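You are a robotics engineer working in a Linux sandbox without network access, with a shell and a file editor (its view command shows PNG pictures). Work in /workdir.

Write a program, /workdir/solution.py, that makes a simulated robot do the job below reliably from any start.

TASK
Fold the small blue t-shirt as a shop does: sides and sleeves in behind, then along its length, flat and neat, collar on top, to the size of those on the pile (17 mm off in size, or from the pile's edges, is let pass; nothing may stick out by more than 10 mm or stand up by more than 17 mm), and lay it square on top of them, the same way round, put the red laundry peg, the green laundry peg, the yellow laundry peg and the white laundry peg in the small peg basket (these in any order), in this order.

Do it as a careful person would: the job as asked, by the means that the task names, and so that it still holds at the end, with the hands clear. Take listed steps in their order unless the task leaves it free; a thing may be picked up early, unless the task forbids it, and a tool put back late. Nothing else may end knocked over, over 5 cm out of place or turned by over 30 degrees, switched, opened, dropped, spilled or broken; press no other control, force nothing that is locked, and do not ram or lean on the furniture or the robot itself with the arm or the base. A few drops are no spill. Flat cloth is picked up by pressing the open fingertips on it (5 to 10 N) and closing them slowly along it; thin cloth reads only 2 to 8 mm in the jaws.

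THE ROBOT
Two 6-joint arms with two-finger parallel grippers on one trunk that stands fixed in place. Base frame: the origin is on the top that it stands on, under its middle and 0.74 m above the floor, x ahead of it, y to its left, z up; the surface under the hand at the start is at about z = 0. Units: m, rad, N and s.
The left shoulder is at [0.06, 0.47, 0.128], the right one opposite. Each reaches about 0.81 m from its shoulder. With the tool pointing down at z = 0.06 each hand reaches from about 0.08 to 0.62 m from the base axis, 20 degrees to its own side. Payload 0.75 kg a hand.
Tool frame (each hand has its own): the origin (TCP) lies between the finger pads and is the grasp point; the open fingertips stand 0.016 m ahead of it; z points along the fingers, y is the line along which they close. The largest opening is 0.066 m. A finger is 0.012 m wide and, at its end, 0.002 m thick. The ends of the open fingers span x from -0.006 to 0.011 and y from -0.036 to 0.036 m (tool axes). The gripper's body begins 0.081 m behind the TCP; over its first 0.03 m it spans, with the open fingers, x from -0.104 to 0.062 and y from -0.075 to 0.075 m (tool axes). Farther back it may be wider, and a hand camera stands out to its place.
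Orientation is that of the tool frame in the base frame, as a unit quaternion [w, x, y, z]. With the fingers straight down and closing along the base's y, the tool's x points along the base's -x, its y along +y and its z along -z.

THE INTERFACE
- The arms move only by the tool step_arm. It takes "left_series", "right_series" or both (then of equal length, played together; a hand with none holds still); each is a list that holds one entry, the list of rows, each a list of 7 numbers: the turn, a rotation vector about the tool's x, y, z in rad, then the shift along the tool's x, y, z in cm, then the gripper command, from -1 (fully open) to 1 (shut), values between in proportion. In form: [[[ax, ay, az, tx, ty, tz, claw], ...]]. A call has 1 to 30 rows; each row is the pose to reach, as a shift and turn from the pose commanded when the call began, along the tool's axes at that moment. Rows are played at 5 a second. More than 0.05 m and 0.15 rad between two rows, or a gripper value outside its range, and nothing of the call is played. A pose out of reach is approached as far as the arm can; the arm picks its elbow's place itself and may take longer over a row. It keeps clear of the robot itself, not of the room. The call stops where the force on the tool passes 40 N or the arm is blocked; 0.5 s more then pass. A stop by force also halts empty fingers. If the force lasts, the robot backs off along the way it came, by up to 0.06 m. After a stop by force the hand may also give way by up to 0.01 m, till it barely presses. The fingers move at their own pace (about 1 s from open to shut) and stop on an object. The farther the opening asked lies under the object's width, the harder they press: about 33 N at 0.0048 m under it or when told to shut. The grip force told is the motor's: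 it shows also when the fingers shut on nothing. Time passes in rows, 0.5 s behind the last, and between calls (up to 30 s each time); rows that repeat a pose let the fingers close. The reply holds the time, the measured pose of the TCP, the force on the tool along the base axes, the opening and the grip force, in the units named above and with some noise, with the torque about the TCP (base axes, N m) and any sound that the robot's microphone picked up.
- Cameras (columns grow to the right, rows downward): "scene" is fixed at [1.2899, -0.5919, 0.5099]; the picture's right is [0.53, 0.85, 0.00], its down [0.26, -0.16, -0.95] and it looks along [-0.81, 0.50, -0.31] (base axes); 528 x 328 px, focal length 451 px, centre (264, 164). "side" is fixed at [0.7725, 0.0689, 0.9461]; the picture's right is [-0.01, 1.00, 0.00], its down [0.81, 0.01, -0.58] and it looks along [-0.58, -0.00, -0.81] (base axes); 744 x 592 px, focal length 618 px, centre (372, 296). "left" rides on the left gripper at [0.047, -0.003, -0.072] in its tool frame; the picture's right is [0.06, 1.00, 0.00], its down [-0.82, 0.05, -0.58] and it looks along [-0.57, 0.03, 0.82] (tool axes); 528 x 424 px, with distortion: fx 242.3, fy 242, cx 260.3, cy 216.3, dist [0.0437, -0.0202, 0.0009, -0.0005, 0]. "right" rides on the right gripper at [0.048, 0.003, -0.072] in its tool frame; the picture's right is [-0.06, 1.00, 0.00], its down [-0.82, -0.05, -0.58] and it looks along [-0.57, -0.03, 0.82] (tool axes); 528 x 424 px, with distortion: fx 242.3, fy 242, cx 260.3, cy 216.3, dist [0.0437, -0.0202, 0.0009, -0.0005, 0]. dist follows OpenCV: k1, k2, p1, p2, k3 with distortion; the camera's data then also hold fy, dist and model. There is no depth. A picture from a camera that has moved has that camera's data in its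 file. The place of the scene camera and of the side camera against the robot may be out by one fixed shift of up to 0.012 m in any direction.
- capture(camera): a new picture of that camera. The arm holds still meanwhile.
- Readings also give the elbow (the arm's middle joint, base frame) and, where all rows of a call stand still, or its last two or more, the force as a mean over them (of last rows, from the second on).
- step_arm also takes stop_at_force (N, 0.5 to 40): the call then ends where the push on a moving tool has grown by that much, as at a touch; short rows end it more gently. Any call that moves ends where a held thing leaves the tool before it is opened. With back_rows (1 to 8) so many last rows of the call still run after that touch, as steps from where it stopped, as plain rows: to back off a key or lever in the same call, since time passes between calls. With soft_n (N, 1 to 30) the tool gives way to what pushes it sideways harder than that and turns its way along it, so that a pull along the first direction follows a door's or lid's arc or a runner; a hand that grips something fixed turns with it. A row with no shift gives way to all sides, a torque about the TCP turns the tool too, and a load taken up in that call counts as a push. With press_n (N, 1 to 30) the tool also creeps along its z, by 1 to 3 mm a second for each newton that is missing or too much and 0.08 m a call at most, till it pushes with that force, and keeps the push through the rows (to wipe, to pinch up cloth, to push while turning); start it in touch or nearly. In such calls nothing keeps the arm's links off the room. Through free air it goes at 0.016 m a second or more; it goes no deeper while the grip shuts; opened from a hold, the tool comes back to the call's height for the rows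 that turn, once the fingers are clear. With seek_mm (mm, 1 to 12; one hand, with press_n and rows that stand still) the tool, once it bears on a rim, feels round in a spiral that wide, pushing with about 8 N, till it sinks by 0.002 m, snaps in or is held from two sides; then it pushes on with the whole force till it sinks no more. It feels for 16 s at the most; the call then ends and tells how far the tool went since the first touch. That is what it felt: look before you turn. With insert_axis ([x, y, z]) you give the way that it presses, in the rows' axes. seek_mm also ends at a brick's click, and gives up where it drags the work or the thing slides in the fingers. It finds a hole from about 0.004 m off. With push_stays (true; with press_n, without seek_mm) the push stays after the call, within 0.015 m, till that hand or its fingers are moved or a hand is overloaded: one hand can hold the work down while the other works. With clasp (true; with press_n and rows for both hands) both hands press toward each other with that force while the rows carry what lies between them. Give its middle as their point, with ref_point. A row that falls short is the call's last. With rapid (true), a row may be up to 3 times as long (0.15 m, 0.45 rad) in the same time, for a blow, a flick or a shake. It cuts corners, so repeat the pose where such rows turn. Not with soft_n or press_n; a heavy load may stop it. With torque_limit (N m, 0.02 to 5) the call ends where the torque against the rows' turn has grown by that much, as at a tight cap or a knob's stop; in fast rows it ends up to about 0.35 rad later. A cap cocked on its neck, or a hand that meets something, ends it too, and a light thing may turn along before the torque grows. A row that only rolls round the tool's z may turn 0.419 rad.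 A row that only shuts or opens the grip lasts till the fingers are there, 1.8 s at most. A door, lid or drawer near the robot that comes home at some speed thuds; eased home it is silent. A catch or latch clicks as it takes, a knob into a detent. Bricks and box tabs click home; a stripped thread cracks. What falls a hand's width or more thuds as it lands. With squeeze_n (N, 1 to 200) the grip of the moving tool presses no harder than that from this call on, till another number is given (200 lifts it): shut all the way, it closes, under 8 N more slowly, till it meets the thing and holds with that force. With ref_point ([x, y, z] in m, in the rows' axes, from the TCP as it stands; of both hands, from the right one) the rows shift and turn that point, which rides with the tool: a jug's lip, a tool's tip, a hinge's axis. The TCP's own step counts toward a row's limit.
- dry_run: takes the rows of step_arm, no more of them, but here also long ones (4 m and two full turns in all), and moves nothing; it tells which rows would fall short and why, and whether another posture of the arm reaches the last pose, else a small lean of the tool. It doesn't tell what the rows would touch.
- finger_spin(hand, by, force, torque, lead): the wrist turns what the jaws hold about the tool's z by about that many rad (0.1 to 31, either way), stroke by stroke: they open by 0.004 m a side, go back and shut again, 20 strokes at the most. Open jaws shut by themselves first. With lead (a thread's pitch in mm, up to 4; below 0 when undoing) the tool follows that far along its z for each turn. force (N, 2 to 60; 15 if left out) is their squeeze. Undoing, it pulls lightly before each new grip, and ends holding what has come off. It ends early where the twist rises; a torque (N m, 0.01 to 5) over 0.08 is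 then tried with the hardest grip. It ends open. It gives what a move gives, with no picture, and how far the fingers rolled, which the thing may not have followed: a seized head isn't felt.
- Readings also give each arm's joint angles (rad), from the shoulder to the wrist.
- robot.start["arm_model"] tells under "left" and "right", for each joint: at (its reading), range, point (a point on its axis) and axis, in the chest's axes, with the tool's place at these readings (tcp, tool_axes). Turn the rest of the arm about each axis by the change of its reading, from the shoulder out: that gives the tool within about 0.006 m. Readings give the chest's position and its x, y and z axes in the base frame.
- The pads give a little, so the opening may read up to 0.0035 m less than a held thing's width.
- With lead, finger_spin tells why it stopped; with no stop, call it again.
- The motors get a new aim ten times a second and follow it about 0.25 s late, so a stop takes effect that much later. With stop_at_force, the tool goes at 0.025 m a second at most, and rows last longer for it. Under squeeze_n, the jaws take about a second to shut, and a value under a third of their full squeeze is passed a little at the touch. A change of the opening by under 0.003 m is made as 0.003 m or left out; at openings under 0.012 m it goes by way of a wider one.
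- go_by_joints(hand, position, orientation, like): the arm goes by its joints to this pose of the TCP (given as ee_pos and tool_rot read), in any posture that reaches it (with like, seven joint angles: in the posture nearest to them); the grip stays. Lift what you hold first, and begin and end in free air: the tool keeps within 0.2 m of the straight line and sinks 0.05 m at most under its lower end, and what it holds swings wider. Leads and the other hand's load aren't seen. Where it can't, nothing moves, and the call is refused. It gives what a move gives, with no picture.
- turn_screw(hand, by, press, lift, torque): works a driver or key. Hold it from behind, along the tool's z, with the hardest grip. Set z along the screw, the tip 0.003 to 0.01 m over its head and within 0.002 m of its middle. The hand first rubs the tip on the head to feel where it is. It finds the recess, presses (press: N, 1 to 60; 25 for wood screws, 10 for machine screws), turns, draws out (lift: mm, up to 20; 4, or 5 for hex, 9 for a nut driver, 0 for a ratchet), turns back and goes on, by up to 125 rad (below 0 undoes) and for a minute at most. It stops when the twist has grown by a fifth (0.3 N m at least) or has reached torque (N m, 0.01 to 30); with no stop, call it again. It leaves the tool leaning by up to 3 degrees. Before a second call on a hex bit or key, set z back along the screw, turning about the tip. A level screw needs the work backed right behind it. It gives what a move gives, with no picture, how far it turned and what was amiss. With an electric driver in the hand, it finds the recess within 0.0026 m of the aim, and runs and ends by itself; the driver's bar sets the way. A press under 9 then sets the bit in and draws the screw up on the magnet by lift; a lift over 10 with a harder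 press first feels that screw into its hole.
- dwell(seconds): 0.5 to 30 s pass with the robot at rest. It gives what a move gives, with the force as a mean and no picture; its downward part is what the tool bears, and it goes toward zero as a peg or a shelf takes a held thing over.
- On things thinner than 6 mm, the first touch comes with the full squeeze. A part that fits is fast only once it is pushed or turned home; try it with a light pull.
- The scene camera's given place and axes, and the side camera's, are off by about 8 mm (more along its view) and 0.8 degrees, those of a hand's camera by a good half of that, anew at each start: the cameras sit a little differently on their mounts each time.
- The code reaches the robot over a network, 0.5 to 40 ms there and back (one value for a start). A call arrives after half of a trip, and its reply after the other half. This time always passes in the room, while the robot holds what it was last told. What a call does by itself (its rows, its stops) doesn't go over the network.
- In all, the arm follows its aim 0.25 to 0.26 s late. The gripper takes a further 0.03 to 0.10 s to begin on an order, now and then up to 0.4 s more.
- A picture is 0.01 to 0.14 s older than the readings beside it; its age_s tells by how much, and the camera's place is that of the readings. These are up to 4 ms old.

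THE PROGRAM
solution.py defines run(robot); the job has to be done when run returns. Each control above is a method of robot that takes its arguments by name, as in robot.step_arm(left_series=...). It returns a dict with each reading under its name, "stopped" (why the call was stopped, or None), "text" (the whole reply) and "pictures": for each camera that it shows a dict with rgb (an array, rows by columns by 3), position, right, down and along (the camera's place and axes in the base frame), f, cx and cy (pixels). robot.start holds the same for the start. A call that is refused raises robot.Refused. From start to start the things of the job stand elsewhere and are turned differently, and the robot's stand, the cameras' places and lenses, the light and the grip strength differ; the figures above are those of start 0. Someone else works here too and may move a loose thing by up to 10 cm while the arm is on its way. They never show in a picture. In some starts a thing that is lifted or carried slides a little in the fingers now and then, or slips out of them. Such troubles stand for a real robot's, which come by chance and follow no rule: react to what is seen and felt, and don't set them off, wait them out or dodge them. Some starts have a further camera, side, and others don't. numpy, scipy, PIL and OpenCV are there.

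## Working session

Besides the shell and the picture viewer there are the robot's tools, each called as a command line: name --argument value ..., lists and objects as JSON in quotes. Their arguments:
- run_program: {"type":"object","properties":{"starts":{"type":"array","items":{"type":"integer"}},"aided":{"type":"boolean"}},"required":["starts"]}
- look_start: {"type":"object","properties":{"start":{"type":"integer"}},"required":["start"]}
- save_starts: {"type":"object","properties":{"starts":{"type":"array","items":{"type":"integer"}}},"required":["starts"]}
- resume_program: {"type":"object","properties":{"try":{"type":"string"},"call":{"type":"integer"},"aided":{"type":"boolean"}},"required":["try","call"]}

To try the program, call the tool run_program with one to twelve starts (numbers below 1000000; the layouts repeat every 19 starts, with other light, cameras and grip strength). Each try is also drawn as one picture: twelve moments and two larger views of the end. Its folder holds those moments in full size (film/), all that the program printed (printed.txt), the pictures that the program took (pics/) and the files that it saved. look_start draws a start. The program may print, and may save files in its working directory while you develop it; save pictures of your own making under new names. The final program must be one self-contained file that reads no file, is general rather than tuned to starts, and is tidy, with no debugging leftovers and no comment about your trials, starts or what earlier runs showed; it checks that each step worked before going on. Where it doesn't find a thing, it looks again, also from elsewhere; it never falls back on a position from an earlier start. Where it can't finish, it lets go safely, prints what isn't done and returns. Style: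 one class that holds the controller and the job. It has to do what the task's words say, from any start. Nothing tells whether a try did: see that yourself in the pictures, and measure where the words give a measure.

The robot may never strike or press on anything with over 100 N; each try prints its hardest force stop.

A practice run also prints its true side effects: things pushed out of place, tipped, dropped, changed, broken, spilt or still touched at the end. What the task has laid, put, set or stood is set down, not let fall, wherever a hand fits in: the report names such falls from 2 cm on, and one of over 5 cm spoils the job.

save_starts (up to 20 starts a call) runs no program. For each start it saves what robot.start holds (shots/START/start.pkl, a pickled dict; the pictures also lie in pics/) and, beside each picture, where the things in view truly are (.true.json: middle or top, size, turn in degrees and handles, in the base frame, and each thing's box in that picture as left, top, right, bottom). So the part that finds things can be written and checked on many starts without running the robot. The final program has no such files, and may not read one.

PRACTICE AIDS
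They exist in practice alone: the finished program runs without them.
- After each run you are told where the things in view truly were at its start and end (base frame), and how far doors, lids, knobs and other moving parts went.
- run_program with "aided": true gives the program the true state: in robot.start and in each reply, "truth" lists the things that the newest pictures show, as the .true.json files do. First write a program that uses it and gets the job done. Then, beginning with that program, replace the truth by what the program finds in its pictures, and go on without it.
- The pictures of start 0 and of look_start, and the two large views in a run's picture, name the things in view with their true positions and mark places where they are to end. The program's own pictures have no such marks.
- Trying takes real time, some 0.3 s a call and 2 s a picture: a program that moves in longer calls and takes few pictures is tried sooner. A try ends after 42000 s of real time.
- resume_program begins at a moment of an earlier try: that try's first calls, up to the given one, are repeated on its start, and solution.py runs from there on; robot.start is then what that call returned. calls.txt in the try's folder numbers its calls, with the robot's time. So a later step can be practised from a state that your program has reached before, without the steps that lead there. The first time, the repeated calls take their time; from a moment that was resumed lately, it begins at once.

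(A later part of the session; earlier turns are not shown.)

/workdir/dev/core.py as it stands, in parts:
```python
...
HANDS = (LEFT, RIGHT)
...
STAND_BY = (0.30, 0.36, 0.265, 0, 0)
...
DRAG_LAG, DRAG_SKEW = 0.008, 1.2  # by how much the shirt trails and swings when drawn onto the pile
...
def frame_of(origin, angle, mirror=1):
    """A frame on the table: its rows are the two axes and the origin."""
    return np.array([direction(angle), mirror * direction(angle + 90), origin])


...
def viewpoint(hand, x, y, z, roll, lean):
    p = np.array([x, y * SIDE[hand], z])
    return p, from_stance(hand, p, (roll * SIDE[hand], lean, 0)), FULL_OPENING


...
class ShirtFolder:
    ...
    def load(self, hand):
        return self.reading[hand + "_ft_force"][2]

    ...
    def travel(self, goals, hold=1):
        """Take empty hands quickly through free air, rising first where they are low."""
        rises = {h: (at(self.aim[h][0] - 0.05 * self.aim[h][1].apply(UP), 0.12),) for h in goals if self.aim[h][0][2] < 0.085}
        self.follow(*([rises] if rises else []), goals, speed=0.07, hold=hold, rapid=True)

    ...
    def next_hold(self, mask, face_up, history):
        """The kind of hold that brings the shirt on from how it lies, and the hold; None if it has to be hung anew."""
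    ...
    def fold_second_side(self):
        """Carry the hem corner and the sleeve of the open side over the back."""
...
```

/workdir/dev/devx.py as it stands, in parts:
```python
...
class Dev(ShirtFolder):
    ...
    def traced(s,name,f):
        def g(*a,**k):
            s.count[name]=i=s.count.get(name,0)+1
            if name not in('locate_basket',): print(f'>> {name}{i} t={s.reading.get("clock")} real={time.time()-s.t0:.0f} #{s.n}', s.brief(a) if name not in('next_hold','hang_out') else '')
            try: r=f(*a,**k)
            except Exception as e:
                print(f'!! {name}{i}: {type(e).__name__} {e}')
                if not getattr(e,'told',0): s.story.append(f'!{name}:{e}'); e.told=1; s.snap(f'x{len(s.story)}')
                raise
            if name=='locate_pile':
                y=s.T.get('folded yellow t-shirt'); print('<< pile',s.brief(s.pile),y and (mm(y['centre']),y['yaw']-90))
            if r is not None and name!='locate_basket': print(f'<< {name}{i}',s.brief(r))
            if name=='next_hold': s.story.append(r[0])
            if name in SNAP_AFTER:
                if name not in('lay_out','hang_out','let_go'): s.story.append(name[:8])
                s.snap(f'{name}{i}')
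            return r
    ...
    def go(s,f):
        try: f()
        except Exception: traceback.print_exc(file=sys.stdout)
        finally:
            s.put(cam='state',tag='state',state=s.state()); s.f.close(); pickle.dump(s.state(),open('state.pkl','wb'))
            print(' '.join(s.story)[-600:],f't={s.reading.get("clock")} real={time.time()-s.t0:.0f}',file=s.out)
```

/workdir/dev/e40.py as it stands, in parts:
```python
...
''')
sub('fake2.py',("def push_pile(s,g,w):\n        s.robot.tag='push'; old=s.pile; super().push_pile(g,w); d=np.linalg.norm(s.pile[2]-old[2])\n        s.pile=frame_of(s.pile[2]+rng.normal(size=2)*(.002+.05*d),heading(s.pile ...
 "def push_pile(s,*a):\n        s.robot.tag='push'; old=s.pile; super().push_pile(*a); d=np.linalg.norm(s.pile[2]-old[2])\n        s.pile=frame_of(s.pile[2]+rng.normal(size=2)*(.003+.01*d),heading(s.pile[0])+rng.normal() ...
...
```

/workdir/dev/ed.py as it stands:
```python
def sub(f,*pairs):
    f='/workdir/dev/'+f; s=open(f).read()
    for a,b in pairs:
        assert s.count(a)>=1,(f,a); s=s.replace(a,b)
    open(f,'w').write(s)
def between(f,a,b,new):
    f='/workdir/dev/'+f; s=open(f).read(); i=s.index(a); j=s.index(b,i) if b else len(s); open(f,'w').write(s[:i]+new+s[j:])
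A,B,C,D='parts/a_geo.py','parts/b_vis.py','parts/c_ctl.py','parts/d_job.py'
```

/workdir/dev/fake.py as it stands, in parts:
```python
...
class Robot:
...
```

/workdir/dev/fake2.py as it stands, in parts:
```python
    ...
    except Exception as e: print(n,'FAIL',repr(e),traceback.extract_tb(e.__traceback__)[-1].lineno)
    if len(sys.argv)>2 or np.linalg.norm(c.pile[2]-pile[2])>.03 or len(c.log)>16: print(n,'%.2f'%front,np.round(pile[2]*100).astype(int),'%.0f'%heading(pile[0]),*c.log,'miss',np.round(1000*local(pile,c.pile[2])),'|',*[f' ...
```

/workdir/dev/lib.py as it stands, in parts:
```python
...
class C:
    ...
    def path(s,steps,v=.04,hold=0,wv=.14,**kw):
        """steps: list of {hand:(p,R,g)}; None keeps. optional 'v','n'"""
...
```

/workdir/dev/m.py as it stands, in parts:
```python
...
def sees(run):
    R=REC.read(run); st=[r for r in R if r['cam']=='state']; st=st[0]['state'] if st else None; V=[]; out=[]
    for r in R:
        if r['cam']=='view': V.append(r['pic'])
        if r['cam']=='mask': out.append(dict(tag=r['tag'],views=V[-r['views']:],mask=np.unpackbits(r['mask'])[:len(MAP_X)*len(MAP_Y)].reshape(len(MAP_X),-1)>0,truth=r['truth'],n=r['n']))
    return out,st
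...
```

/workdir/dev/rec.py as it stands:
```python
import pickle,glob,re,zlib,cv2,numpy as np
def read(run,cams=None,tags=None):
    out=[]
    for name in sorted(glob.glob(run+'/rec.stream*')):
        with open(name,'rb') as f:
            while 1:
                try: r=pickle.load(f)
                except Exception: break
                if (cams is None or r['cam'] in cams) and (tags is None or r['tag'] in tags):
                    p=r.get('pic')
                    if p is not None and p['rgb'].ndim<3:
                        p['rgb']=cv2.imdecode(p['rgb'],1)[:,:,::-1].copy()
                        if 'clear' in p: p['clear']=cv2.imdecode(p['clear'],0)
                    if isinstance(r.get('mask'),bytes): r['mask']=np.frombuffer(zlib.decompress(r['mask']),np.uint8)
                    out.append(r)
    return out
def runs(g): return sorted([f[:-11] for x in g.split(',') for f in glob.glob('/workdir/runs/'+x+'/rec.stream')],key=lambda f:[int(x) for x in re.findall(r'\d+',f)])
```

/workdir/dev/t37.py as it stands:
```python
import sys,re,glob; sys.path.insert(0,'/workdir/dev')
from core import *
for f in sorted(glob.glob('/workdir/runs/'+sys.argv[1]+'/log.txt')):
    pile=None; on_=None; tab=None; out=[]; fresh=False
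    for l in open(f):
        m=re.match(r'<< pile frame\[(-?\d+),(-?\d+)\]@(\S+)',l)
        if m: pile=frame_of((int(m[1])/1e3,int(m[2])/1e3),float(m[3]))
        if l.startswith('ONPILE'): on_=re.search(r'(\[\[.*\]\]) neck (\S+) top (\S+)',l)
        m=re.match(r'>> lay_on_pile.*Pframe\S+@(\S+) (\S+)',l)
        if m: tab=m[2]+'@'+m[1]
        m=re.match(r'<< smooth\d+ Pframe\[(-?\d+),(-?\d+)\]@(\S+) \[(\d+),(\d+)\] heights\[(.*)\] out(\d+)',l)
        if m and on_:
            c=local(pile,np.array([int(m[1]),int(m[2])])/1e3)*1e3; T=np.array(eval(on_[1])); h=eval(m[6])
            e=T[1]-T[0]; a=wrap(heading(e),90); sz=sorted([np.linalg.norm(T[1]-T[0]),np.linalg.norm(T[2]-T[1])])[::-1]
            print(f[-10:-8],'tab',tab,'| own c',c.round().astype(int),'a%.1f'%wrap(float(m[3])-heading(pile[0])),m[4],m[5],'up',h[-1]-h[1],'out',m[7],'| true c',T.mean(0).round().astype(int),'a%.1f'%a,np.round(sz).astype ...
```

View /workdir/dev/a.png

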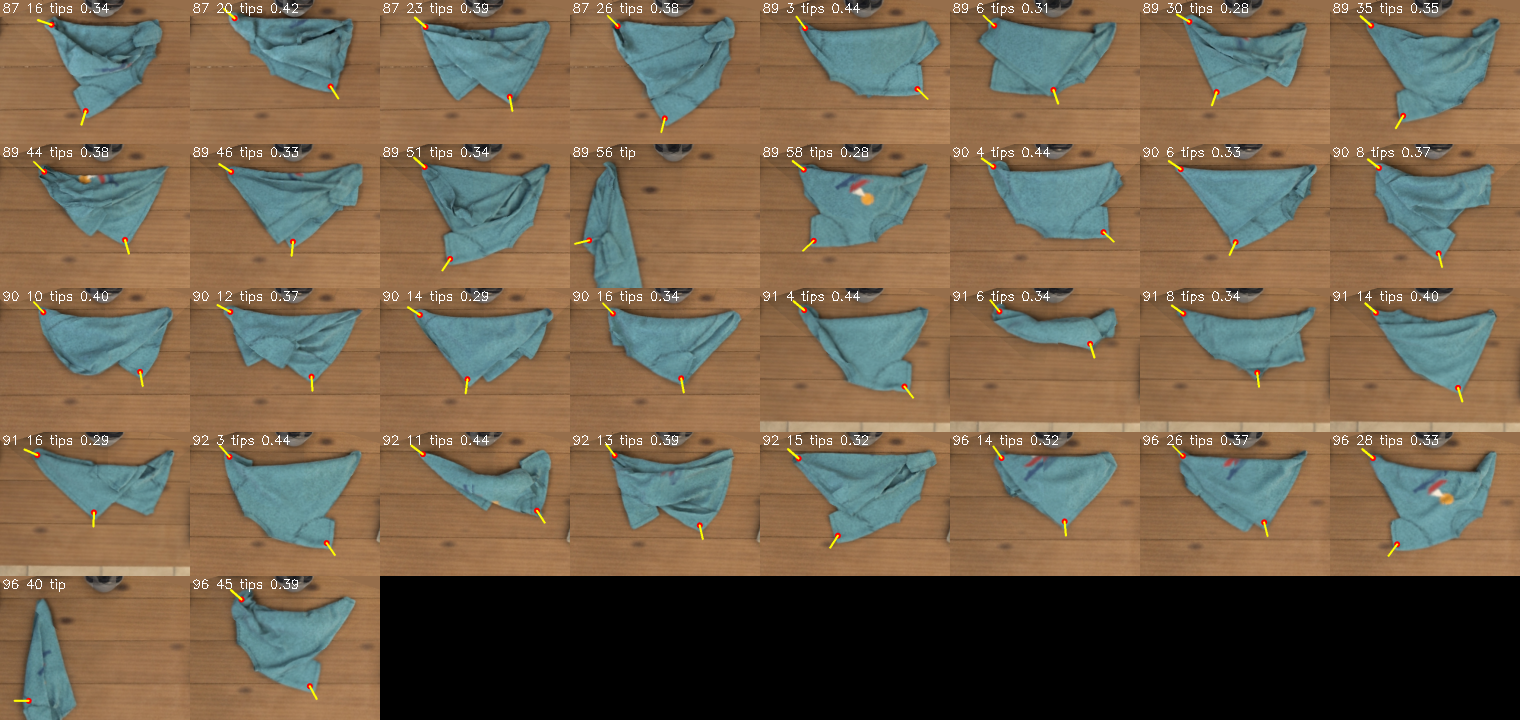

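```bash
cd /workdir/dev; python - <<'E'
from ed import *
sub('fake2.py',("len(c.log)>16","len(c.log)>int(__import__('os').environ.get('N',30))"))
E
python fake2.py 3 | grep "^44" | cut -c1-300; grep -n "basket" ../runs/033_start88/log.txt ../runs/033_start92/log.txt | cut -c14-200; python - <<'E'
import sys; sys.path.insert(0,'/workdir/dev')
import rec as REC
for run in REC.runs('033*'):
    seq=[]
    for r in REC.read(run,('mask','mark','state')):
        t=r['truth'].get('small peg basket')
        if t:
            k=(tuple(t['centre']),t.get('yaw'),t.get('top_z'))
            if not seq or seq[-1]!=k: seq.append(k)
    import json,glob
    print(run[-2:],seq[:1],len(seq),seq[-1:])
E
```

```text
tart88/log.txt:26:>> move_basket1 t=75.3 real=223 #49 ([-80,-210])
tart88/log.txt:940:>> move_basket2 t=901.7 real=3342 #771 ([215,-189])
tart92/log.txt:26:>> move_basket1 t=75.7 real=219 #49 ([-80,-210])
tart92/log.txt:1201:>> move_basket2 t=1354.3 real=5983 #1000 ([185,-121])
86 [((-0.074, -0.222, 0.027), 111.0, None)] 2 [((0.197, -0.185, 0.027), 109.0, None)]
87 [((-0.092, -0.202, 0.027), 72.0, None)] 2 [((0.16, -0.254, 0.027), 72.0, None)]
88 [((-0.083, -0.199, 0.027), 74.0, None)] 2 [((0.205, -0.186, 0.03), 73.0, None)]
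89 [((-0.083, -0.221, 0.027), 66.0, None)] 1 [((-0.083, -0.221, 0.027), 66.0, None)]
90 [((-0.081, -0.202, 0.027), 109.0, None)] 2 [((0.177, -0.234, 0.027), 109.0, None)]
91 [((-0.074, -0.22, 0.027), 110.0, None)] 2 [((0.11, -0.244, 0.027), 110.0, None)]
92 [((-0.072, -0.219, 0.027), 131.0, None)] 3 [((0.193, -0.142, 0.027), 146.0, None)]
93 [((-0.089, -0.209, 0.027), 73.0, None)] 2 [((0.175, -0.207, 0.028), 73.0, None)]
94 [((-0.077, -0.219, 0.027), 64.0, None)] 3 [((0.151, -0.243, 0.027), 73.0, None)]
95 [((-0.077, -0.199, 0.027), 73.0, None)] 2 [((0.158, -0.22, 0.027), 73.0, None)]
96 [((-0.087, -0.198, 0.027), 74.0, None)] 1 [((-0.087, -0.198, 0.027), 74.0, None)]
97 [((-0.062, -0.219, 0.027), 75.0, None)] 2 [((0.128, -0.208, 0.027), 75.0, None)]
```

```bash
cd /workdir/dev; for k in 1 2; do python fake2.py $k | grep "^44" | cut -c1-300; done; python - <<'E'
import sys; sys.path.insert(0,'/workdir/dev')
import rec as REC,re
for run in REC.runs('033*'):
    seq=[]; last=None
    import pickle,glob
    for name in sorted(glob.glob(run+'/rec.stream*')):
      with open(name,'rb') as f:
        while 1:
            try: r=pickle.load(f)
            except Exception: break
            t=r['truth'].get('small peg basket')
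            if t:
                k=(tuple(round(x*1000) for x in t['centre']),t.get('yaw'))
                if last is None or max(abs(a-b) for a,b in zip(k[0],last[0]))>2 or abs(k[1]-last[1])>1: seq.append((r['n'],)+k); last=k
    print(run[-2:],*[f'#{n}{list(c)}@{y:.0f}'.replace(' ','') for n,c,y in seq])
E
```

```text
44 FAIL Hitch("the pile's side is out of reach") 1212
86 #42[200,-183,27]@100 #66[-74,-222,27]@111 #502[197,-185,27]@109
87 #42[160,-257,27]@77 #61[-92,-202,27]@72 #1085[160,-254,27]@72
88 #42[218,-185,27]@82 #66[-83,-199,27]@74 #779[213,-184,33]@74 #813[210,-184,32]@74 #821[205,-186,30]@73
89 #42[183,-258,27]@57 #66[-83,-221,27]@66
90 #42[177,-234,27]@117 #66[-81,-202,27]@109 #864[177,-234,27]@109
91 #42[111,-248,27]@98 #66[-74,-220,27]@110 #592[110,-244,27]@110
92 #42[191,-117,27]@128 #66[-72,-219,27]@131 #1008[193,-142,27]@146
93 #42[182,-211,27]@76 #66[-89,-209,27]@73 #723[175,-207,28]@73
94 #42[147,-229,27]@55 #66[-77,-219,27]@64 #165[-82,-220,27]@64 #854[151,-243,27]@73
95 #42[159,-218,27]@86 #66[-77,-199,27]@73 #703[159,-220,27]@73
96 #42[250,-341,27]@87 #61[-87,-198,27]@74
97 #42[127,-208,27]@61 #66[-62,-219,27]@75 #566[128,-208,27]@75
```

```bash
cd /workdir/dev; python fake2.py 1 v| grep "^44" | cut -c1-300;  python fake2.py 2 v| grep "^44" | cut -c1-300
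```

```text
44 0.52 [31 57] -26 L[28,42]-3 L[28,26]-4 L[44,25]3 L[45,8]0 L[44,0]0 * R[43,9]21 R[42,17]1 R[42,23]-2 L[40,34]24 L[37,42]23 L[34,52]-2 L[35,56]-14 L[31,57]-24 miss [ 7. -1.] | push.l.span 0.01
44 FAIL Hitch("the pile's side is out of reach") 1212
44 0.52 [31 57] -26 L[26,42]2 L[26,26]1 L[43,26]-3 L[44,13]6 L[45,0]-2 * R[44,9]15 R[42,18]2 R[42,23]0 L[40,35]26 L[36,44]23 L[34,53]1 L[34,56]-8 L[31,56]-20 miss [  4. -10.] | push.r.span 0.007 push.l.span 0.013
```

```bash
cd /workdir/dev; python - <<'E'
from ed import *
sub('devx.py',("' '.join(s.story)[-600:]","' '.join(x[:34] for x in s.story)[-330:]"),("s.story.append(name[:8])","s.story.append(name[:4])"))
E
cp -r parts parts_034
python - <<'E'
import sys; sys.path.insert(0,'/workdir/dev')
import core, pyflakes
E
python -m pyflakes core.py 2>&1 | head; python - <<'E'
import sys; sys.path.insert(0,'/workdir/dev')
from m import *
from fake import Robot
# dry run of the changed cloth steps on recorded masks
class S(ShirtFolder):
    def __init__(s,st):
        super().__init__(Robot()); s.front=st['front']; s.pile=frame_of((.32,.5),0); s.middle_y=0
        s.travel({h:viewpoint(h,*STAND_BY) for h in HANDS})
    def see_shirt(s,z=0): return s.s['views'],s.s['mask']
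    def release(s,h,a): print('  ends',[np.round(s.aim[k][0],3) for k in h])
for run,i in (('033_start87',8),('033_start91',20),('033_start89',11)):
    Sees,st=sees('/workdir/runs/'+run); c=S(st); c.s=Sees[i]; c.fold_second_side(); 
    c.s=Sees[6 if '87' in run else 18 if '91' in run else 8]; k,h=c.next_hold(c.s['mask'],True,['hem']); print(k,[np.round(g[0],3) for g in h[0].values()],h[1:])
E
```

```text
python3.13: No module named pyflakes
  ends [array([0.131, 0.119, 0.016]), array([ 0.251, -0.204,  0.016])]
fold [array([ 0.475, -0.091,  0.008]), array([ 0.107, -0.108, -0.   ])] (np.float64(0.366), np.float64(-0.015))
  ends [array([0.226, 0.199, 0.016]), array([ 0.108, -0.118,  0.016])]
fold [array([ 0.097,  0.084, -0.   ]), array([0.466, 0.058, 0.007])] (np.float64(0.366), np.float64(0.014999999999999998))
  ends [array([0.115, 0.109, 0.016]), array([ 0.234, -0.217,  0.016])]
fold [array([ 0.47 , -0.068,  0.007]), array([ 0.101, -0.092, -0.   ])] (np.float64(0.366), np.float64(-0.015))Traceback (most recent call last):
  File "<stdin>", line 2, in <module>
ModuleNotFoundError: No module named 'pyflakes'
```

run_program --starts '[98,99,100,101,102,103,104,105,106,107,108,109]' --aided true

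```text
start 98: the program ran to its end; ended at 902 s after 698 calls; force stops 3, the hardest at 44 N; side effects: ww pile was pushed out of place; ww pile was pushed out of place; picture: runs/034_start98/film.png
truly, at the start (base frame, m): small blue t-shirt middle [0.346, 0.126, 0.033], its own corners (two of the hem, then the upper outer ends) [[0.372, 0.065, 0.002], [0.376, 0.098, 0.001], [0.297, 0.182, 0.001], [0.405, 0.067, 0.001]], the middle of its top edge [0.335, 0.071, 0.03], 21% lying open; red laundry peg middle [0.318, -0.419, 0.008], turned 63.0 degrees; small peg basket top [0.205, -0.214, 0.006], turned -111.0 degrees; green laundry peg middle [0.4, -0.315, 0.008], turned 82.0 degrees; yellow laundry peg middle [0.394, -0.218, 0.008], turned 173.0 degrees; white laundry peg middle [0.403, -0.15, 0.008], turned -53.0 degrees; folded yellow t-shirt middle [0.359, 0.476, 0.031], turned 100.0 degrees; folded cream t-shirt middle [0.348, 0.464, 0.01], turned 97.0 degrees; small peg basket middle [0.205, -0.214, 0.027], turned 69.0 degrees
truly, at the end (base frame, m): small blue t-shirt middle [0.385, 0.409, 0.054], its own corners (two of the hem, then the upper outer ends) [[0.297, 0.368, 0.05], [0.311, 0.434, 0.049], [0.316, 0.371, 0.061], [0.393, 0.432, 0.05]], the middle of its top edge [0.267, 0.396, 0.043], 27% lying open; red laundry peg middle [0.162, -0.214, 0.014], turned 89.0 degrees; small peg basket top [0.202, -0.213, 0.006], turned -107.0 degrees; green laundry peg middle [0.184, -0.211, 0.014], turned 90.0 degrees; yellow laundry peg middle [0.205, -0.213, 0.014], turned -91.0 degrees; white laundry peg middle [0.233, -0.218, 0.014], turned 91.0 degrees; folded yellow t-shirt middle [0.369, 0.411, 0.031], turned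 87.0 degrees; folded cream t-shirt middle [0.359, 0.344, 0.01], turned 87.0 degrees; small peg basket middle [0.202, -0.213, 0.027], turned 73.0 degrees
make | tip tip ends hem fold fold turn fold smoo fetc lay_ smoo !push_pile:the move ended early (s !push_pile:the fingertips are too  !push_pile:the move ended early (s !push_pile:the move ended early (s stow t=901.8 real=4493

start 99: the program ran to its end; ended at 987 s after 710 calls; force stops 4, the hardest at 47 N; side effects: ww pile was pushed out of place; picture: runs/034_start99/film.png
truly, at the start (base frame, m): small blue t-shirt middle [0.237, 0.077, 0.033], its own corners (two of the hem, then the upper outer ends) [[0.242, 0.011, 0.002], [0.257, 0.041, 0.001], [0.209, 0.146, 0.001], [0.274, 0.003, 0.001]], the middle of its top edge [0.208, 0.028, 0.03], 21% lying open; red laundry peg middle [0.413, -0.316, 0.008], turned -35.0 degrees; small peg basket top [0.163, -0.274, 0.006], turned -90.0 degrees; green laundry peg middle [0.445, -0.25, 0.008], turned -179.0 degrees; yellow laundry peg middle [0.312, -0.277, 0.008], turned 157.0 degrees; white laundry peg middle [0.407, -0.107, 0.008], turned 53.0 degrees; small peg basket middle [0.163, -0.274, 0.027], turned 90.0 degrees
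truly, at the end (base frame, m): small blue t-shirt middle [0.388, 0.456, 0.055], its own corners (two of the hem, then the upper outer ends) [[0.321, 0.442, 0.057], [0.318, 0.501, 0.05], [0.33, 0.402, 0.059], [0.375, 0.499, 0.05]], the middle of its top edge [0.269, 0.444, 0.043], 26% lying open; red laundry peg middle [0.125, -0.288, 0.014], turned 90.0 degrees; small peg basket top [0.166, -0.288, 0.006], turned -78.0 degrees; green laundry peg middle [0.149, -0.288, 0.014], turned -92.0 degrees; yellow laundry peg middle [0.175, -0.287, 0.014], turned -90.0 degrees; white laundry peg middle [0.2, -0.288, 0.014], turned 91.0 degrees; folded yellow t-shirt middle [0.374, 0.455, 0.031], turned 86.0 degrees; folded cream t-shirt middle [0.362, 0.413, 0.01], turned 93.0 degrees; small peg basket middle [0.166, -0.288, 0.027], turned 102.0 degrees
make | tip ends side side tip ends tips !pinch:the fingers are empty tips side hem fold fold turn fold smoo fetc lay_ smoo !push_pile:the move ended early (s !push_pile:the move ended early (s !push_pile:the move ended early (s !push_pile:the move ended early (s stow t=986.7 real=5473

start 100: the program ran to its end; ended at 825 s after 606 calls; force stops 0; side effects: none; picture: runs/034_start100/film.png
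truly, at the start (base frame, m): small blue t-shirt middle [0.328, 0.038, 0.033], its own corners (two of the hem, then the upper outer ends) [[0.343, -0.027, 0.002], [0.353, 0.005, 0.001], [0.29, 0.102, 0.001], [0.376, -0.031, 0.001]], the middle of its top edge [0.307, -0.015, 0.03], 21% lying open; red laundry peg middle [0.331, -0.476, 0.008], turned -37.0 degrees; small peg basket top [0.107, -0.212, 0.006], turned -65.0 degrees; green laundry peg middle [0.42, -0.399, 0.008], turned 154.0 degrees; yellow laundry peg middle [0.277, -0.331, 0.008], turned -86.0 degrees; white laundry peg middle [0.415, -0.293, 0.008], turned 114.0 degrees; folded yellow t-shirt middle [0.303, 0.367, 0.031], turned 90.0 degrees; folded cream t-shirt middle [0.293, 0.364, 0.01], turned 87.0 degrees
truly, at the end (base frame, m): small blue t-shirt middle [0.328, 0.369, 0.053], its own corners (two of the hem, then the upper outer ends) [[0.251, 0.346, 0.05], [0.248, 0.409, 0.052], [0.318, 0.302, 0.05], [0.261, 0.408, 0.06]], the middle of its top edge [0.206, 0.386, 0.043], 27% lying open; red laundry peg middle [0.071, -0.215, 0.014], turned 90.0 degrees; small peg basket top [0.11, -0.212, 0.006], turned -70.0 degrees; green laundry peg middle [0.095, -0.216, 0.014], turned -90.0 degrees; yellow laundry peg middle [0.118, -0.216, 0.014], turned -92.0 degrees; white laundry peg middle [0.144, -0.215, 0.014], turned -90.0 degrees; folded yellow t-shirt middle [0.317, 0.369, 0.031], turned 90.0 degrees; folded cream t-shirt middle [0.327, 0.368, 0.01], turned 90.0 degrees; small peg basket middle [0.11, -0.212, 0.027], turned 110.0 degrees
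make | tip ends tips hem fold fold turn fold smoo fetc lay_ smoo retu stow t=825.2 real=4151

start 101: the program ran to its end; ended at 901 s after 674 calls; force stops 0; side effects: none; picture: runs/034_start101/film.png
truly, at the start (base frame, m): small blue t-shirt middle [0.294, 0.206, 0.033], its own corners (two of the hem, then the upper outer ends) [[0.309, 0.141, 0.002], [0.319, 0.173, 0.001], [0.256, 0.27, 0.001], [0.342, 0.137, 0.001]], the middle of its top edge [0.273, 0.153, 0.031], 21% lying open; red laundry peg middle [0.392, -0.358, 0.008], turned 178.0 degrees; small peg basket top [0.207, -0.194, 0.006], turned -74.0 degrees; green laundry peg middle [0.435, -0.269, 0.008], turned -174.0 degrees; yellow laundry peg middle [0.433, -0.178, 0.008], turned -12.0 degrees; white laundry peg middle [0.424, 0.032, 0.008], turned -179.0 degrees; small peg basket middle [0.207, -0.194, 0.027], turned 106.0 degrees
truly, at the end (base frame, m): small blue t-shirt middle [0.333, 0.561, 0.054], its own corners (two of the hem, then the upper outer ends) [[0.247, 0.551, 0.048], [0.278, 0.608, 0.048], [0.252, 0.553, 0.063], [0.326, 0.528, 0.051]], the middle of its top edge [0.223, 0.614, 0.043], 28% lying open; red laundry peg middle [0.165, -0.189, 0.014], turned -92.0 degrees; small peg basket top [0.204, -0.191, 0.006], turned -70.0 degrees; green laundry peg middle [0.186, -0.193, 0.014], turned 84.0 degrees; yellow laundry peg middle [0.209, -0.192, 0.014], turned 91.0 degrees; white laundry peg middle [0.236, -0.193, 0.014], turned 90.0 degrees; small peg basket middle [0.204, -0.191, 0.027], turned 110.0 degrees; folded yellow t-shirt middle [0.32, 0.567, 0.031], turned 64.0 degrees; folded cream t-shirt middle [0.319, 0.565, 0.01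], turned 65.0 degrees
make | tip ends tips side hem fold fold turn fold smoo fetc lay_ smoo retu stow t=901.1 real=4610

start 102: the program ran to its end; ended at 904 s after 674 calls; force stops 0; side effects: none; picture: runs/034_start102/film.png
truly, at the start (base frame, m): small blue t-shirt middle [0.302, 0.192, 0.033], its own corners (two of the hem, then the upper outer ends) [[0.31, 0.127, 0.002], [0.323, 0.157, 0.001], [0.27, 0.26, 0.001], [0.342, 0.12, 0.001]], the middle of its top edge [0.275, 0.142, 0.031], 20% lying open; red laundry peg middle [0.283, -0.188, 0.008], turned -127.0 degrees; small peg basket top [0.135, -0.188, 0.006], turned -95.0 degrees; green laundry peg middle [0.424, -0.253, 0.008], turned 171.0 degrees; yellow laundry peg middle [0.457, -0.17, 0.008], turned 161.0 degrees; white laundry peg middle [0.418, 0.057, 0.008], turned -70.0 degrees; small peg basket middle [0.135, -0.188, 0.027], turned 85.0 degrees; folded yellow t-shirt middle [0.337, 0.403, 0.031], turned 89.0 degrees; folded cream t-shirt middle [0.327, 0.401, 0.01], turned 86.0 degrees
truly, at the end (base frame, m): small blue t-shirt middle [0.352, 0.401, 0.054], its own corners (two of the hem, then the upper outer ends) [[0.269, 0.369, 0.047], [0.268, 0.43, 0.049], [0.31, 0.358, 0.06], [0.351, 0.341, 0.05]], the middle of its top edge [0.237, 0.419, 0.043], 27% lying open; red laundry peg middle [0.094, -0.184, 0.014], turned -91.0 degrees; small peg basket top [0.134, -0.183, 0.006], turned -106.0 degrees; green laundry peg middle [0.117, -0.185, 0.014], turned -89.0 degrees; yellow laundry peg middle [0.142, -0.183, 0.014], turned -91.0 degrees; white laundry peg middle [0.168, -0.187, 0.014], turned 90.0 degrees; folded yellow t-shirt middle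 [0.341, 0.407, 0.031], turned 88.0 degrees; folded cream t-shirt middle [0.334, 0.408, 0.01], turned 86.0 degrees; small peg basket middle [0.134, -0.183, 0.027], turned 74.0 degrees
make | tip ends !pinch:the fingers are empty ends tips !pinch:the fingers are empty side hem fold fold turn fold smoo fetc lay_ smoo retu stow t=903.5 real=4568

start 103: the program ran to its end; ended at 1143 s after 741 calls; force stops 0; side effects: ww tee is still touched; picture: runs/034_start103/film.png
truly, at the start (base frame, m): small blue t-shirt middle [0.199, 0.111, 0.033], its own corners (two of the hem, then the upper outer ends) [[0.196, 0.044, 0.002], [0.214, 0.072, 0.001], [0.181, 0.183, 0.001], [0.226, 0.032, 0.001]], the middle of its top edge [0.164, 0.066, 0.03], 21% lying open; red laundry peg middle [0.253, -0.361, 0.008], turned 163.0 degrees; small peg basket top [0.082, -0.247, 0.006], turned -100.0 degrees; green laundry peg middle [0.292, -0.22, 0.008], turned 157.0 degrees; yellow laundry peg middle [0.419, -0.056, 0.008], turned -94.0 degrees; white laundry peg middle [0.298, -0.025, 0.008], turned -98.0 degrees; small peg basket middle [0.082, -0.247, 0.027], turned 80.0 degrees; folded yellow t-shirt middle [0.299, 0.395, 0.031], turned 87.0 degrees; folded cream t-shirt middle [0.289, 0.395, 0.01], turned 84.0 degrees
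truly, at the end (base frame, m): small blue t-shirt middle [0.226, -0.011, 0.009], its own corners (two of the hem, then the upper outer ends) [[0.436, 0.141, 0.011], [0.42, -0.176, 0.011], [0.105, -0.213, 0.021], [0.111, 0.207, 0.024]], the middle of its top edge [0.148, 0.004, 0.008], 72% lying open; red laundry peg middle [0.256, -0.476, 0.008], turned 91.0 degrees; small peg basket top [-0.083, -0.202, 0.006], turned -106.0 degrees; green laundry peg middle [0.289, -0.475, 0.008], turned 89.0 degrees; yellow laundry peg middle [0.324, -0.476, 0.008], turned 90.0 degrees; white laundry peg middle [0.359, -0.473, 0.008], turned 91.0 degrees; small peg basket middle [-0.083, -0.202, 0.027], turned 74.0 degrees; folded cream t-shirt middle [0.289, 0.395, 0.01], turned 84.0 degrees; folded yellow t-shirt middle [0.299, 0.395, 0.031], turned 87.0 degrees
 ends !pinch:the fingers are empty ends tips !pinch:the fingers are empty tips hem !pinch:the fingers are empty hem hem tip !hang_out:the move ended early (st tip ends tips !pinch:the fingers are empty tips hem fold fold turn fold smoo !it is not of the pile's size | tip ends hem hem tip ends CAP !lay_out: CAP !spread_shirt: CAP t=1142.5 real=9003

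start 104: the program ran to its end; ended at 886 s after 646 calls; force stops 0; side effects: none; picture: runs/034_start104/film.png
truly, at the start (base frame, m): small blue t-shirt middle [0.337, 0.1, 0.033], its own corners (two of the hem, then the upper outer ends) [[0.356, 0.036, 0.002], [0.364, 0.068, 0.001], [0.295, 0.161, 0.001], [0.389, 0.034, 0.001]], the middle of its top edge [0.319, 0.046, 0.031], 21% lying open; red laundry peg middle [0.473, -0.392, 0.008], turned 24.0 degrees; small peg basket top [0.215, -0.223, 0.006], turned -52.0 degrees; green laundry peg middle [0.413, -0.3, 0.008], turned 178.0 degrees; yellow laundry peg middle [0.394, -0.145, 0.008], turned -72.0 degrees; white laundry peg middle [0.47, -0.069, 0.008], turned 77.0 degrees; folded yellow t-shirt middle [0.331, 0.583, 0.031], turned 102.0 degrees; folded cream t-shirt middle [0.321, 0.571, 0.01], turned 100.0 degrees; small peg basket middle [0.215, -0.223, 0.027], turned 128.0 degrees
truly, at the end (base frame, m): small blue t-shirt middle [0.348, 0.588, 0.054], its own corners (two of the hem, then the upper outer ends) [[0.283, 0.522, 0.05], [0.279, 0.592, 0.046], [0.293, 0.531, 0.058], [0.334, 0.631, 0.051]], the middle of its top edge [0.236, 0.546, 0.044], 28% lying open; red laundry peg middle [0.175, -0.237, 0.014], turned 90.0 degrees; small peg basket top [0.217, -0.235, 0.006], turned -33.0 degrees; green laundry peg middle [0.199, -0.24, 0.014], turned -87.0 degrees; yellow laundry peg middle [0.222, -0.238, 0.014], turned -91.0 degrees; white laundry peg middle [0.249, -0.236, 0.014], turned 90.0 degrees; small peg basket middle [0.217, -0.235, 0.027], turned 147.0 degrees; folded yellow t-shirt middle [0.337, 0.586, 0.031], turned 106.0 degrees; folded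 cream t-shirt middle [0.327, 0.571, 0.01], turned 102.0 degrees
make | tip tip ends hem fold fold turn fold smoo fetc lay_ smoo retu stow t=885.5 real=4763

start 105: the program ran to its end; ended at 864 s after 651 calls; force stops 0; side effects: none; picture: runs/034_start105/film.png
truly, at the start (base frame, m): small blue t-shirt middle [0.313, 0.108, 0.033], its own corners (two of the hem, then the upper outer ends) [[0.311, 0.042, 0.002], [0.328, 0.07, 0.001], [0.292, 0.18, 0.001], [0.342, 0.03, 0.001]], the middle of its top edge [0.279, 0.062, 0.03], 20% lying open; red laundry peg middle [0.351, -0.359, 0.008], turned 96.0 degrees; small peg basket top [0.2, -0.183, 0.006], turned -80.0 degrees; green laundry peg middle [0.423, -0.276, 0.008], turned 152.0 degrees; yellow laundry peg middle [0.414, -0.206, 0.008], turned -173.0 degrees; white laundry peg middle [0.441, -0.11, 0.008], turned -152.0 degrees; small peg basket middle [0.2, -0.183, 0.027], turned 100.0 degrees
truly, at the end (base frame, m): small blue t-shirt middle [0.348, 0.53, 0.053], its own corners (two of the hem, then the upper outer ends) [[0.263, 0.528, 0.046], [0.286, 0.575, 0.052], [0.291, 0.475, 0.056], [0.318, 0.591, 0.051]], the middle of its top edge [0.23, 0.545, 0.043], 28% lying open; red laundry peg middle [0.156, -0.176, 0.014], turned -91.0 degrees; small peg basket top [0.198, -0.177, 0.006], turned -71.0 degrees; green laundry peg middle [0.184, -0.178, 0.014], turned -91.0 degrees; yellow laundry peg middle [0.207, -0.183, 0.014], turned 90.0 degrees; white laundry peg middle [0.234, -0.182, 0.014], turned -90.0 degrees; folded yellow t-shirt middle [0.339, 0.537, 0.031], turned 77.0 degrees; folded cream t-shirt middle [0.335, 0.536, 0.01], turned 76.0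 degrees; small peg basket middle [0.198, -0.177, 0.027], turned 109.0 degrees
make | tip ends side hem fold fold turn fold smoo fetc lay_ smoo retu stow t=864.2 real=4465

start 106: the program ran to its end; ended at 1290 s after 884 calls; force stops 0; side effects: ww pile was pushed out of place; ww tee is still touched; picture: runs/034_start106/film.png
truly, at the start (base frame, m): small blue t-shirt middle [0.278, 0.207, 0.033], its own corners (two of the hem, then the upper outer ends) [[0.253, 0.145, 0.002], [0.279, 0.166, 0.001], [0.284, 0.281, 0.001], [0.278, 0.123, 0.001]], the middle of its top edge [0.231, 0.176, 0.03], 21% lying open; red laundry peg middle [0.431, -0.376, 0.008], turned -166.0 degrees; small peg basket top [0.16, -0.257, 0.006], turned -103.0 degrees; green laundry peg middle [0.375, -0.272, 0.008], turned -67.0 degrees; yellow laundry peg middle [0.439, -0.156, 0.008], turned -151.0 degrees; white laundry peg middle [0.319, -0.145, 0.008], turned -82.0 degrees; folded yellow t-shirt middle [0.306, 0.459, 0.031], turned 108.0 degrees; folded cream t-shirt middle [0.297, 0.448, 0.01], turned 105.0 degrees; small peg basket middle [0.16, -0.257, 0.027], turned 77.0 degrees
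truly, at the end (base frame, m): small blue t-shirt middle [0.191, -0.007, 0.013], its own corners (two of the hem, then the upper outer ends) [[0.096, -0.043, 0.011], [0.105, 0.011, 0.01], [0.209, 0.033, 0.009], [0.167, 0.066, 0.019]], the middle of its top edge [0.086, 0.01, 0.002], 24% lying open; red laundry peg middle [0.242, -0.48, 0.008], turned 90.0 degrees; small peg basket top [-0.112, -0.207, 0.006], turned -109.0 degrees; green laundry peg middle [0.279, -0.482, 0.008], turned 89.0 degrees; yellow laundry peg middle [0.315, -0.481, 0.008], turned 90.0 degrees; white laundry peg middle [0.349, -0.484, 0.008], turned 88.0 degrees; folded cream t-shirt middle [0.424, -0.016, 0.01], turned 91.0 degrees; folded yellow t-shirt middle [0.437, -0.015, 0.031], turned 91.0 degrees; small peg basket middle [-0.112, -0.207, 0.027], turned 71.0 degrees
old fold turn !pinch:the fingers are empty turn !pinch:the fingers are empty turn !pinch:the fingers are empty turn !fold_length:the fingers are empty | tip ends hem hem tip ends tips !pinch:the fingers are empty tips tip ends tips tip ends hem fold fold turn !pinch:the fingers are empty turn fold smoo fetc CAP !lay_on_pile: CAP t=1290.5 real=9026

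start 107: the program ran to its end; ended at 1458 s after 1152 calls; force stops 16, the hardest at 43 N; side effects: ww pile was pushed out of place; ww pile was pushed out of place; picture: runs/034_start107/film.png
truly, at the start (base frame, m): small blue t-shirt middle [0.258, 0.165, 0.033], its own corners (two of the hem, then the upper outer ends) [[0.25, 0.099, 0.002], [0.27, 0.126, 0.001], [0.244, 0.238, 0.001], [0.28, 0.084, 0.001]], the middle of its top edge [0.22, 0.123, 0.031], 20% lying open; red laundry peg middle [0.393, -0.415, 0.008], turned -17.0 degrees; small peg basket top [0.218, -0.185, 0.006], turned -98.0 degrees; green laundry peg middle [0.439, -0.294, 0.008], turned 53.0 degrees; yellow laundry peg middle [0.476, -0.22, 0.008], turned -164.0 degrees; white laundry peg middle [0.459, -0.026, 0.008], turned 100.0 degrees; small peg basket middle [0.218, -0.185, 0.027], turned 82.0 degrees
truly, at the end (base frame, m): small blue t-shirt middle [0.328, -0.16, 0.018], its own corners (two of the hem, then the upper outer ends) [[0.318, -0.125, 0.002], [0.308, -0.005, 0.004], [0.251, -0.141, 0.002], [0.289, -0.142, 0.008]], the middle of its top edge [0.285, -0.23, 0.001], 32% lying open; red laundry peg middle [0.167, -0.19, 0.015], turned 91.0 degrees; small peg basket top [0.206, -0.189, 0.008], turned -106.0 degrees; green laundry peg middle [0.19, -0.188, 0.016], turned 90.0 degrees; yellow laundry peg middle [0.214, -0.188, 0.017], turned -92.0 degrees; white laundry peg middle [0.241, -0.189, 0.017], turned -89.0 degrees; folded yellow t-shirt middle [0.376, 0.394, 0.031], turned 110.0 degrees; folded cream t-shirt middle [0.375, 0.322, 0.01], turned 92.0 degrees; small peg basket middle [0.206, -0.189, 0.029], turned 74.0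 degrees
 (s !push_pile:the move ended early (s | clea !push_pile:the move ended early (s !push_pile:the move ended early (s !push_pile:the move ended early (s !push_pile:the move ended early (s !push_pile:the move ended early (s !push_pile:the move ended early (s !push_pile:the move ended early (s !push_pile:the move ended early (s stow t=1457.6 real=8138

start 108: the program ran to its end; ended at 1189 s after 770 calls; force stops 0; side effects: ww tee is still touched; picture: runs/034_start108/film.png
truly, at the start (base frame, m): small blue t-shirt middle [0.231, 0.169, 0.033], its own corners (two of the hem, then the upper outer ends) [[0.243, 0.104, 0.002], [0.254, 0.135, 0.001], [0.195, 0.235, 0.001], [0.276, 0.099, 0.001]], the middle of its top edge [0.207, 0.118, 0.031], 21% lying open; red laundry peg middle [0.454, -0.224, 0.008], turned -32.0 degrees; small peg basket top [0.183, -0.258, 0.006], turned -123.0 degrees; green laundry peg middle [0.37, -0.282, 0.008], turned -54.0 degrees; yellow laundry peg middle [0.351, -0.118, 0.008], turned 71.0 degrees; white laundry peg middle [0.388, -0.017, 0.008], turned -139.0 degrees; small peg basket middle [0.183, -0.258, 0.027], turned 57.0 degrees
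truly, at the end (base frame, m): small blue t-shirt middle [0.186, 0.01, 0.015], its own corners (two of the hem, then the upper outer ends) [[0.102, -0.044, 0.005], [0.116, 0.034, 0.006], [0.136, -0.051, 0.025], [0.209, -0.001, 0.006]], the middle of its top edge [0.07, -0.008, 0.002], 25% lying open; red laundry peg middle [0.285, -0.475, 0.008], turned -90.0 degrees; small peg basket top [-0.085, -0.219, 0.006], turned -115.0 degrees; green laundry peg middle [0.251, -0.475, 0.008], turned -90.0 degrees; yellow laundry peg middle [0.323, -0.474, 0.008], turned -92.0 degrees; white laundry peg middle [0.357, -0.476, 0.008], turned 91.0 degrees; folded cream t-shirt middle [0.338, 0.492, 0.01], turned 90.0 degrees; folded yellow t-shirt middle [0.349, 0.497, 0.031], turned 92.0 degrees; small peg basket middle [-0.085, -0.219, 0.027], turned 65.0 degrees
make | tip ends side tip ends tips side hem fold fold turn fold smoo !it is not of the pile's size | tip tip ends side fold fold turn fold !smooth:the move ended early (out  | tip !pinch:the fingers are empty tip tip ends side side tip ends side hem fold fold turn fold CAP !smooth: CAP t=1188.7 real=9002

start 109: the program ran to its end; ended at 927 s after 707 calls; force stops 0; side effects: ww pile was pushed out of place; ww pile was pushed out of place; picture: runs/034_start109/film.png
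truly, at the start (base frame, m): small blue t-shirt middle [0.272, 0.182, 0.033], its own corners (two of the hem, then the upper outer ends) [[0.285, 0.117, 0.002], [0.296, 0.149, 0.001], [0.235, 0.247, 0.001], [0.318, 0.113, 0.001]], the middle of its top edge [0.249, 0.13, 0.03], 21% lying open; red laundry peg middle [0.386, -0.334, 0.008], turned 48.0 degrees; small peg basket top [0.177, -0.234, 0.006], turned -63.0 degrees; green laundry peg middle [0.469, -0.187, 0.008], turned 11.0 degrees; yellow laundry peg middle [0.352, -0.23, 0.008], turned 52.0 degrees; white laundry peg middle [0.401, -0.119, 0.008], turned -167.0 degrees; small peg basket middle [0.177, -0.234, 0.027], turned 117.0 degrees
truly, at the end (base frame, m): small blue t-shirt middle [0.418, 0.364, 0.054], its own corners (two of the hem, then the upper outer ends) [[0.343, 0.327, 0.051], [0.344, 0.389, 0.051], [0.373, 0.307, 0.059], [0.423, 0.368, 0.046]], the middle of its top edge [0.306, 0.307, 0.042], 29% lying open; red laundry peg middle [0.13, -0.233, 0.014], turned 92.0 degrees; small peg basket top [0.173, -0.234, 0.006], turned -70.0 degrees; green laundry peg middle [0.151, -0.237, 0.014], turned 90.0 degrees; yellow laundry peg middle [0.177, -0.236, 0.014], turned -91.0 degrees; white laundry peg middle [0.204, -0.236, 0.014], turned -90.0 degrees; folded yellow t-shirt middle [0.406, 0.366, 0.031], turned 106.0 degrees; folded cream t-shirt middle [0.4, 0.285, 0.01], turned 86.0 degrees; small peg basket middle [0.173, -0.234, 0.027], turned 110.0 degrees
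make | tip !hang_out:the fingers are empty tip ends hem fold fold turn fold smoo fetc lay_ smoo !push_pile:the fingertips are too  !push_pile:the fingertips are too  !push_pile:the fingertips are too  !push_pile:the fingertips are too  stow t=926.5 real=4807
```

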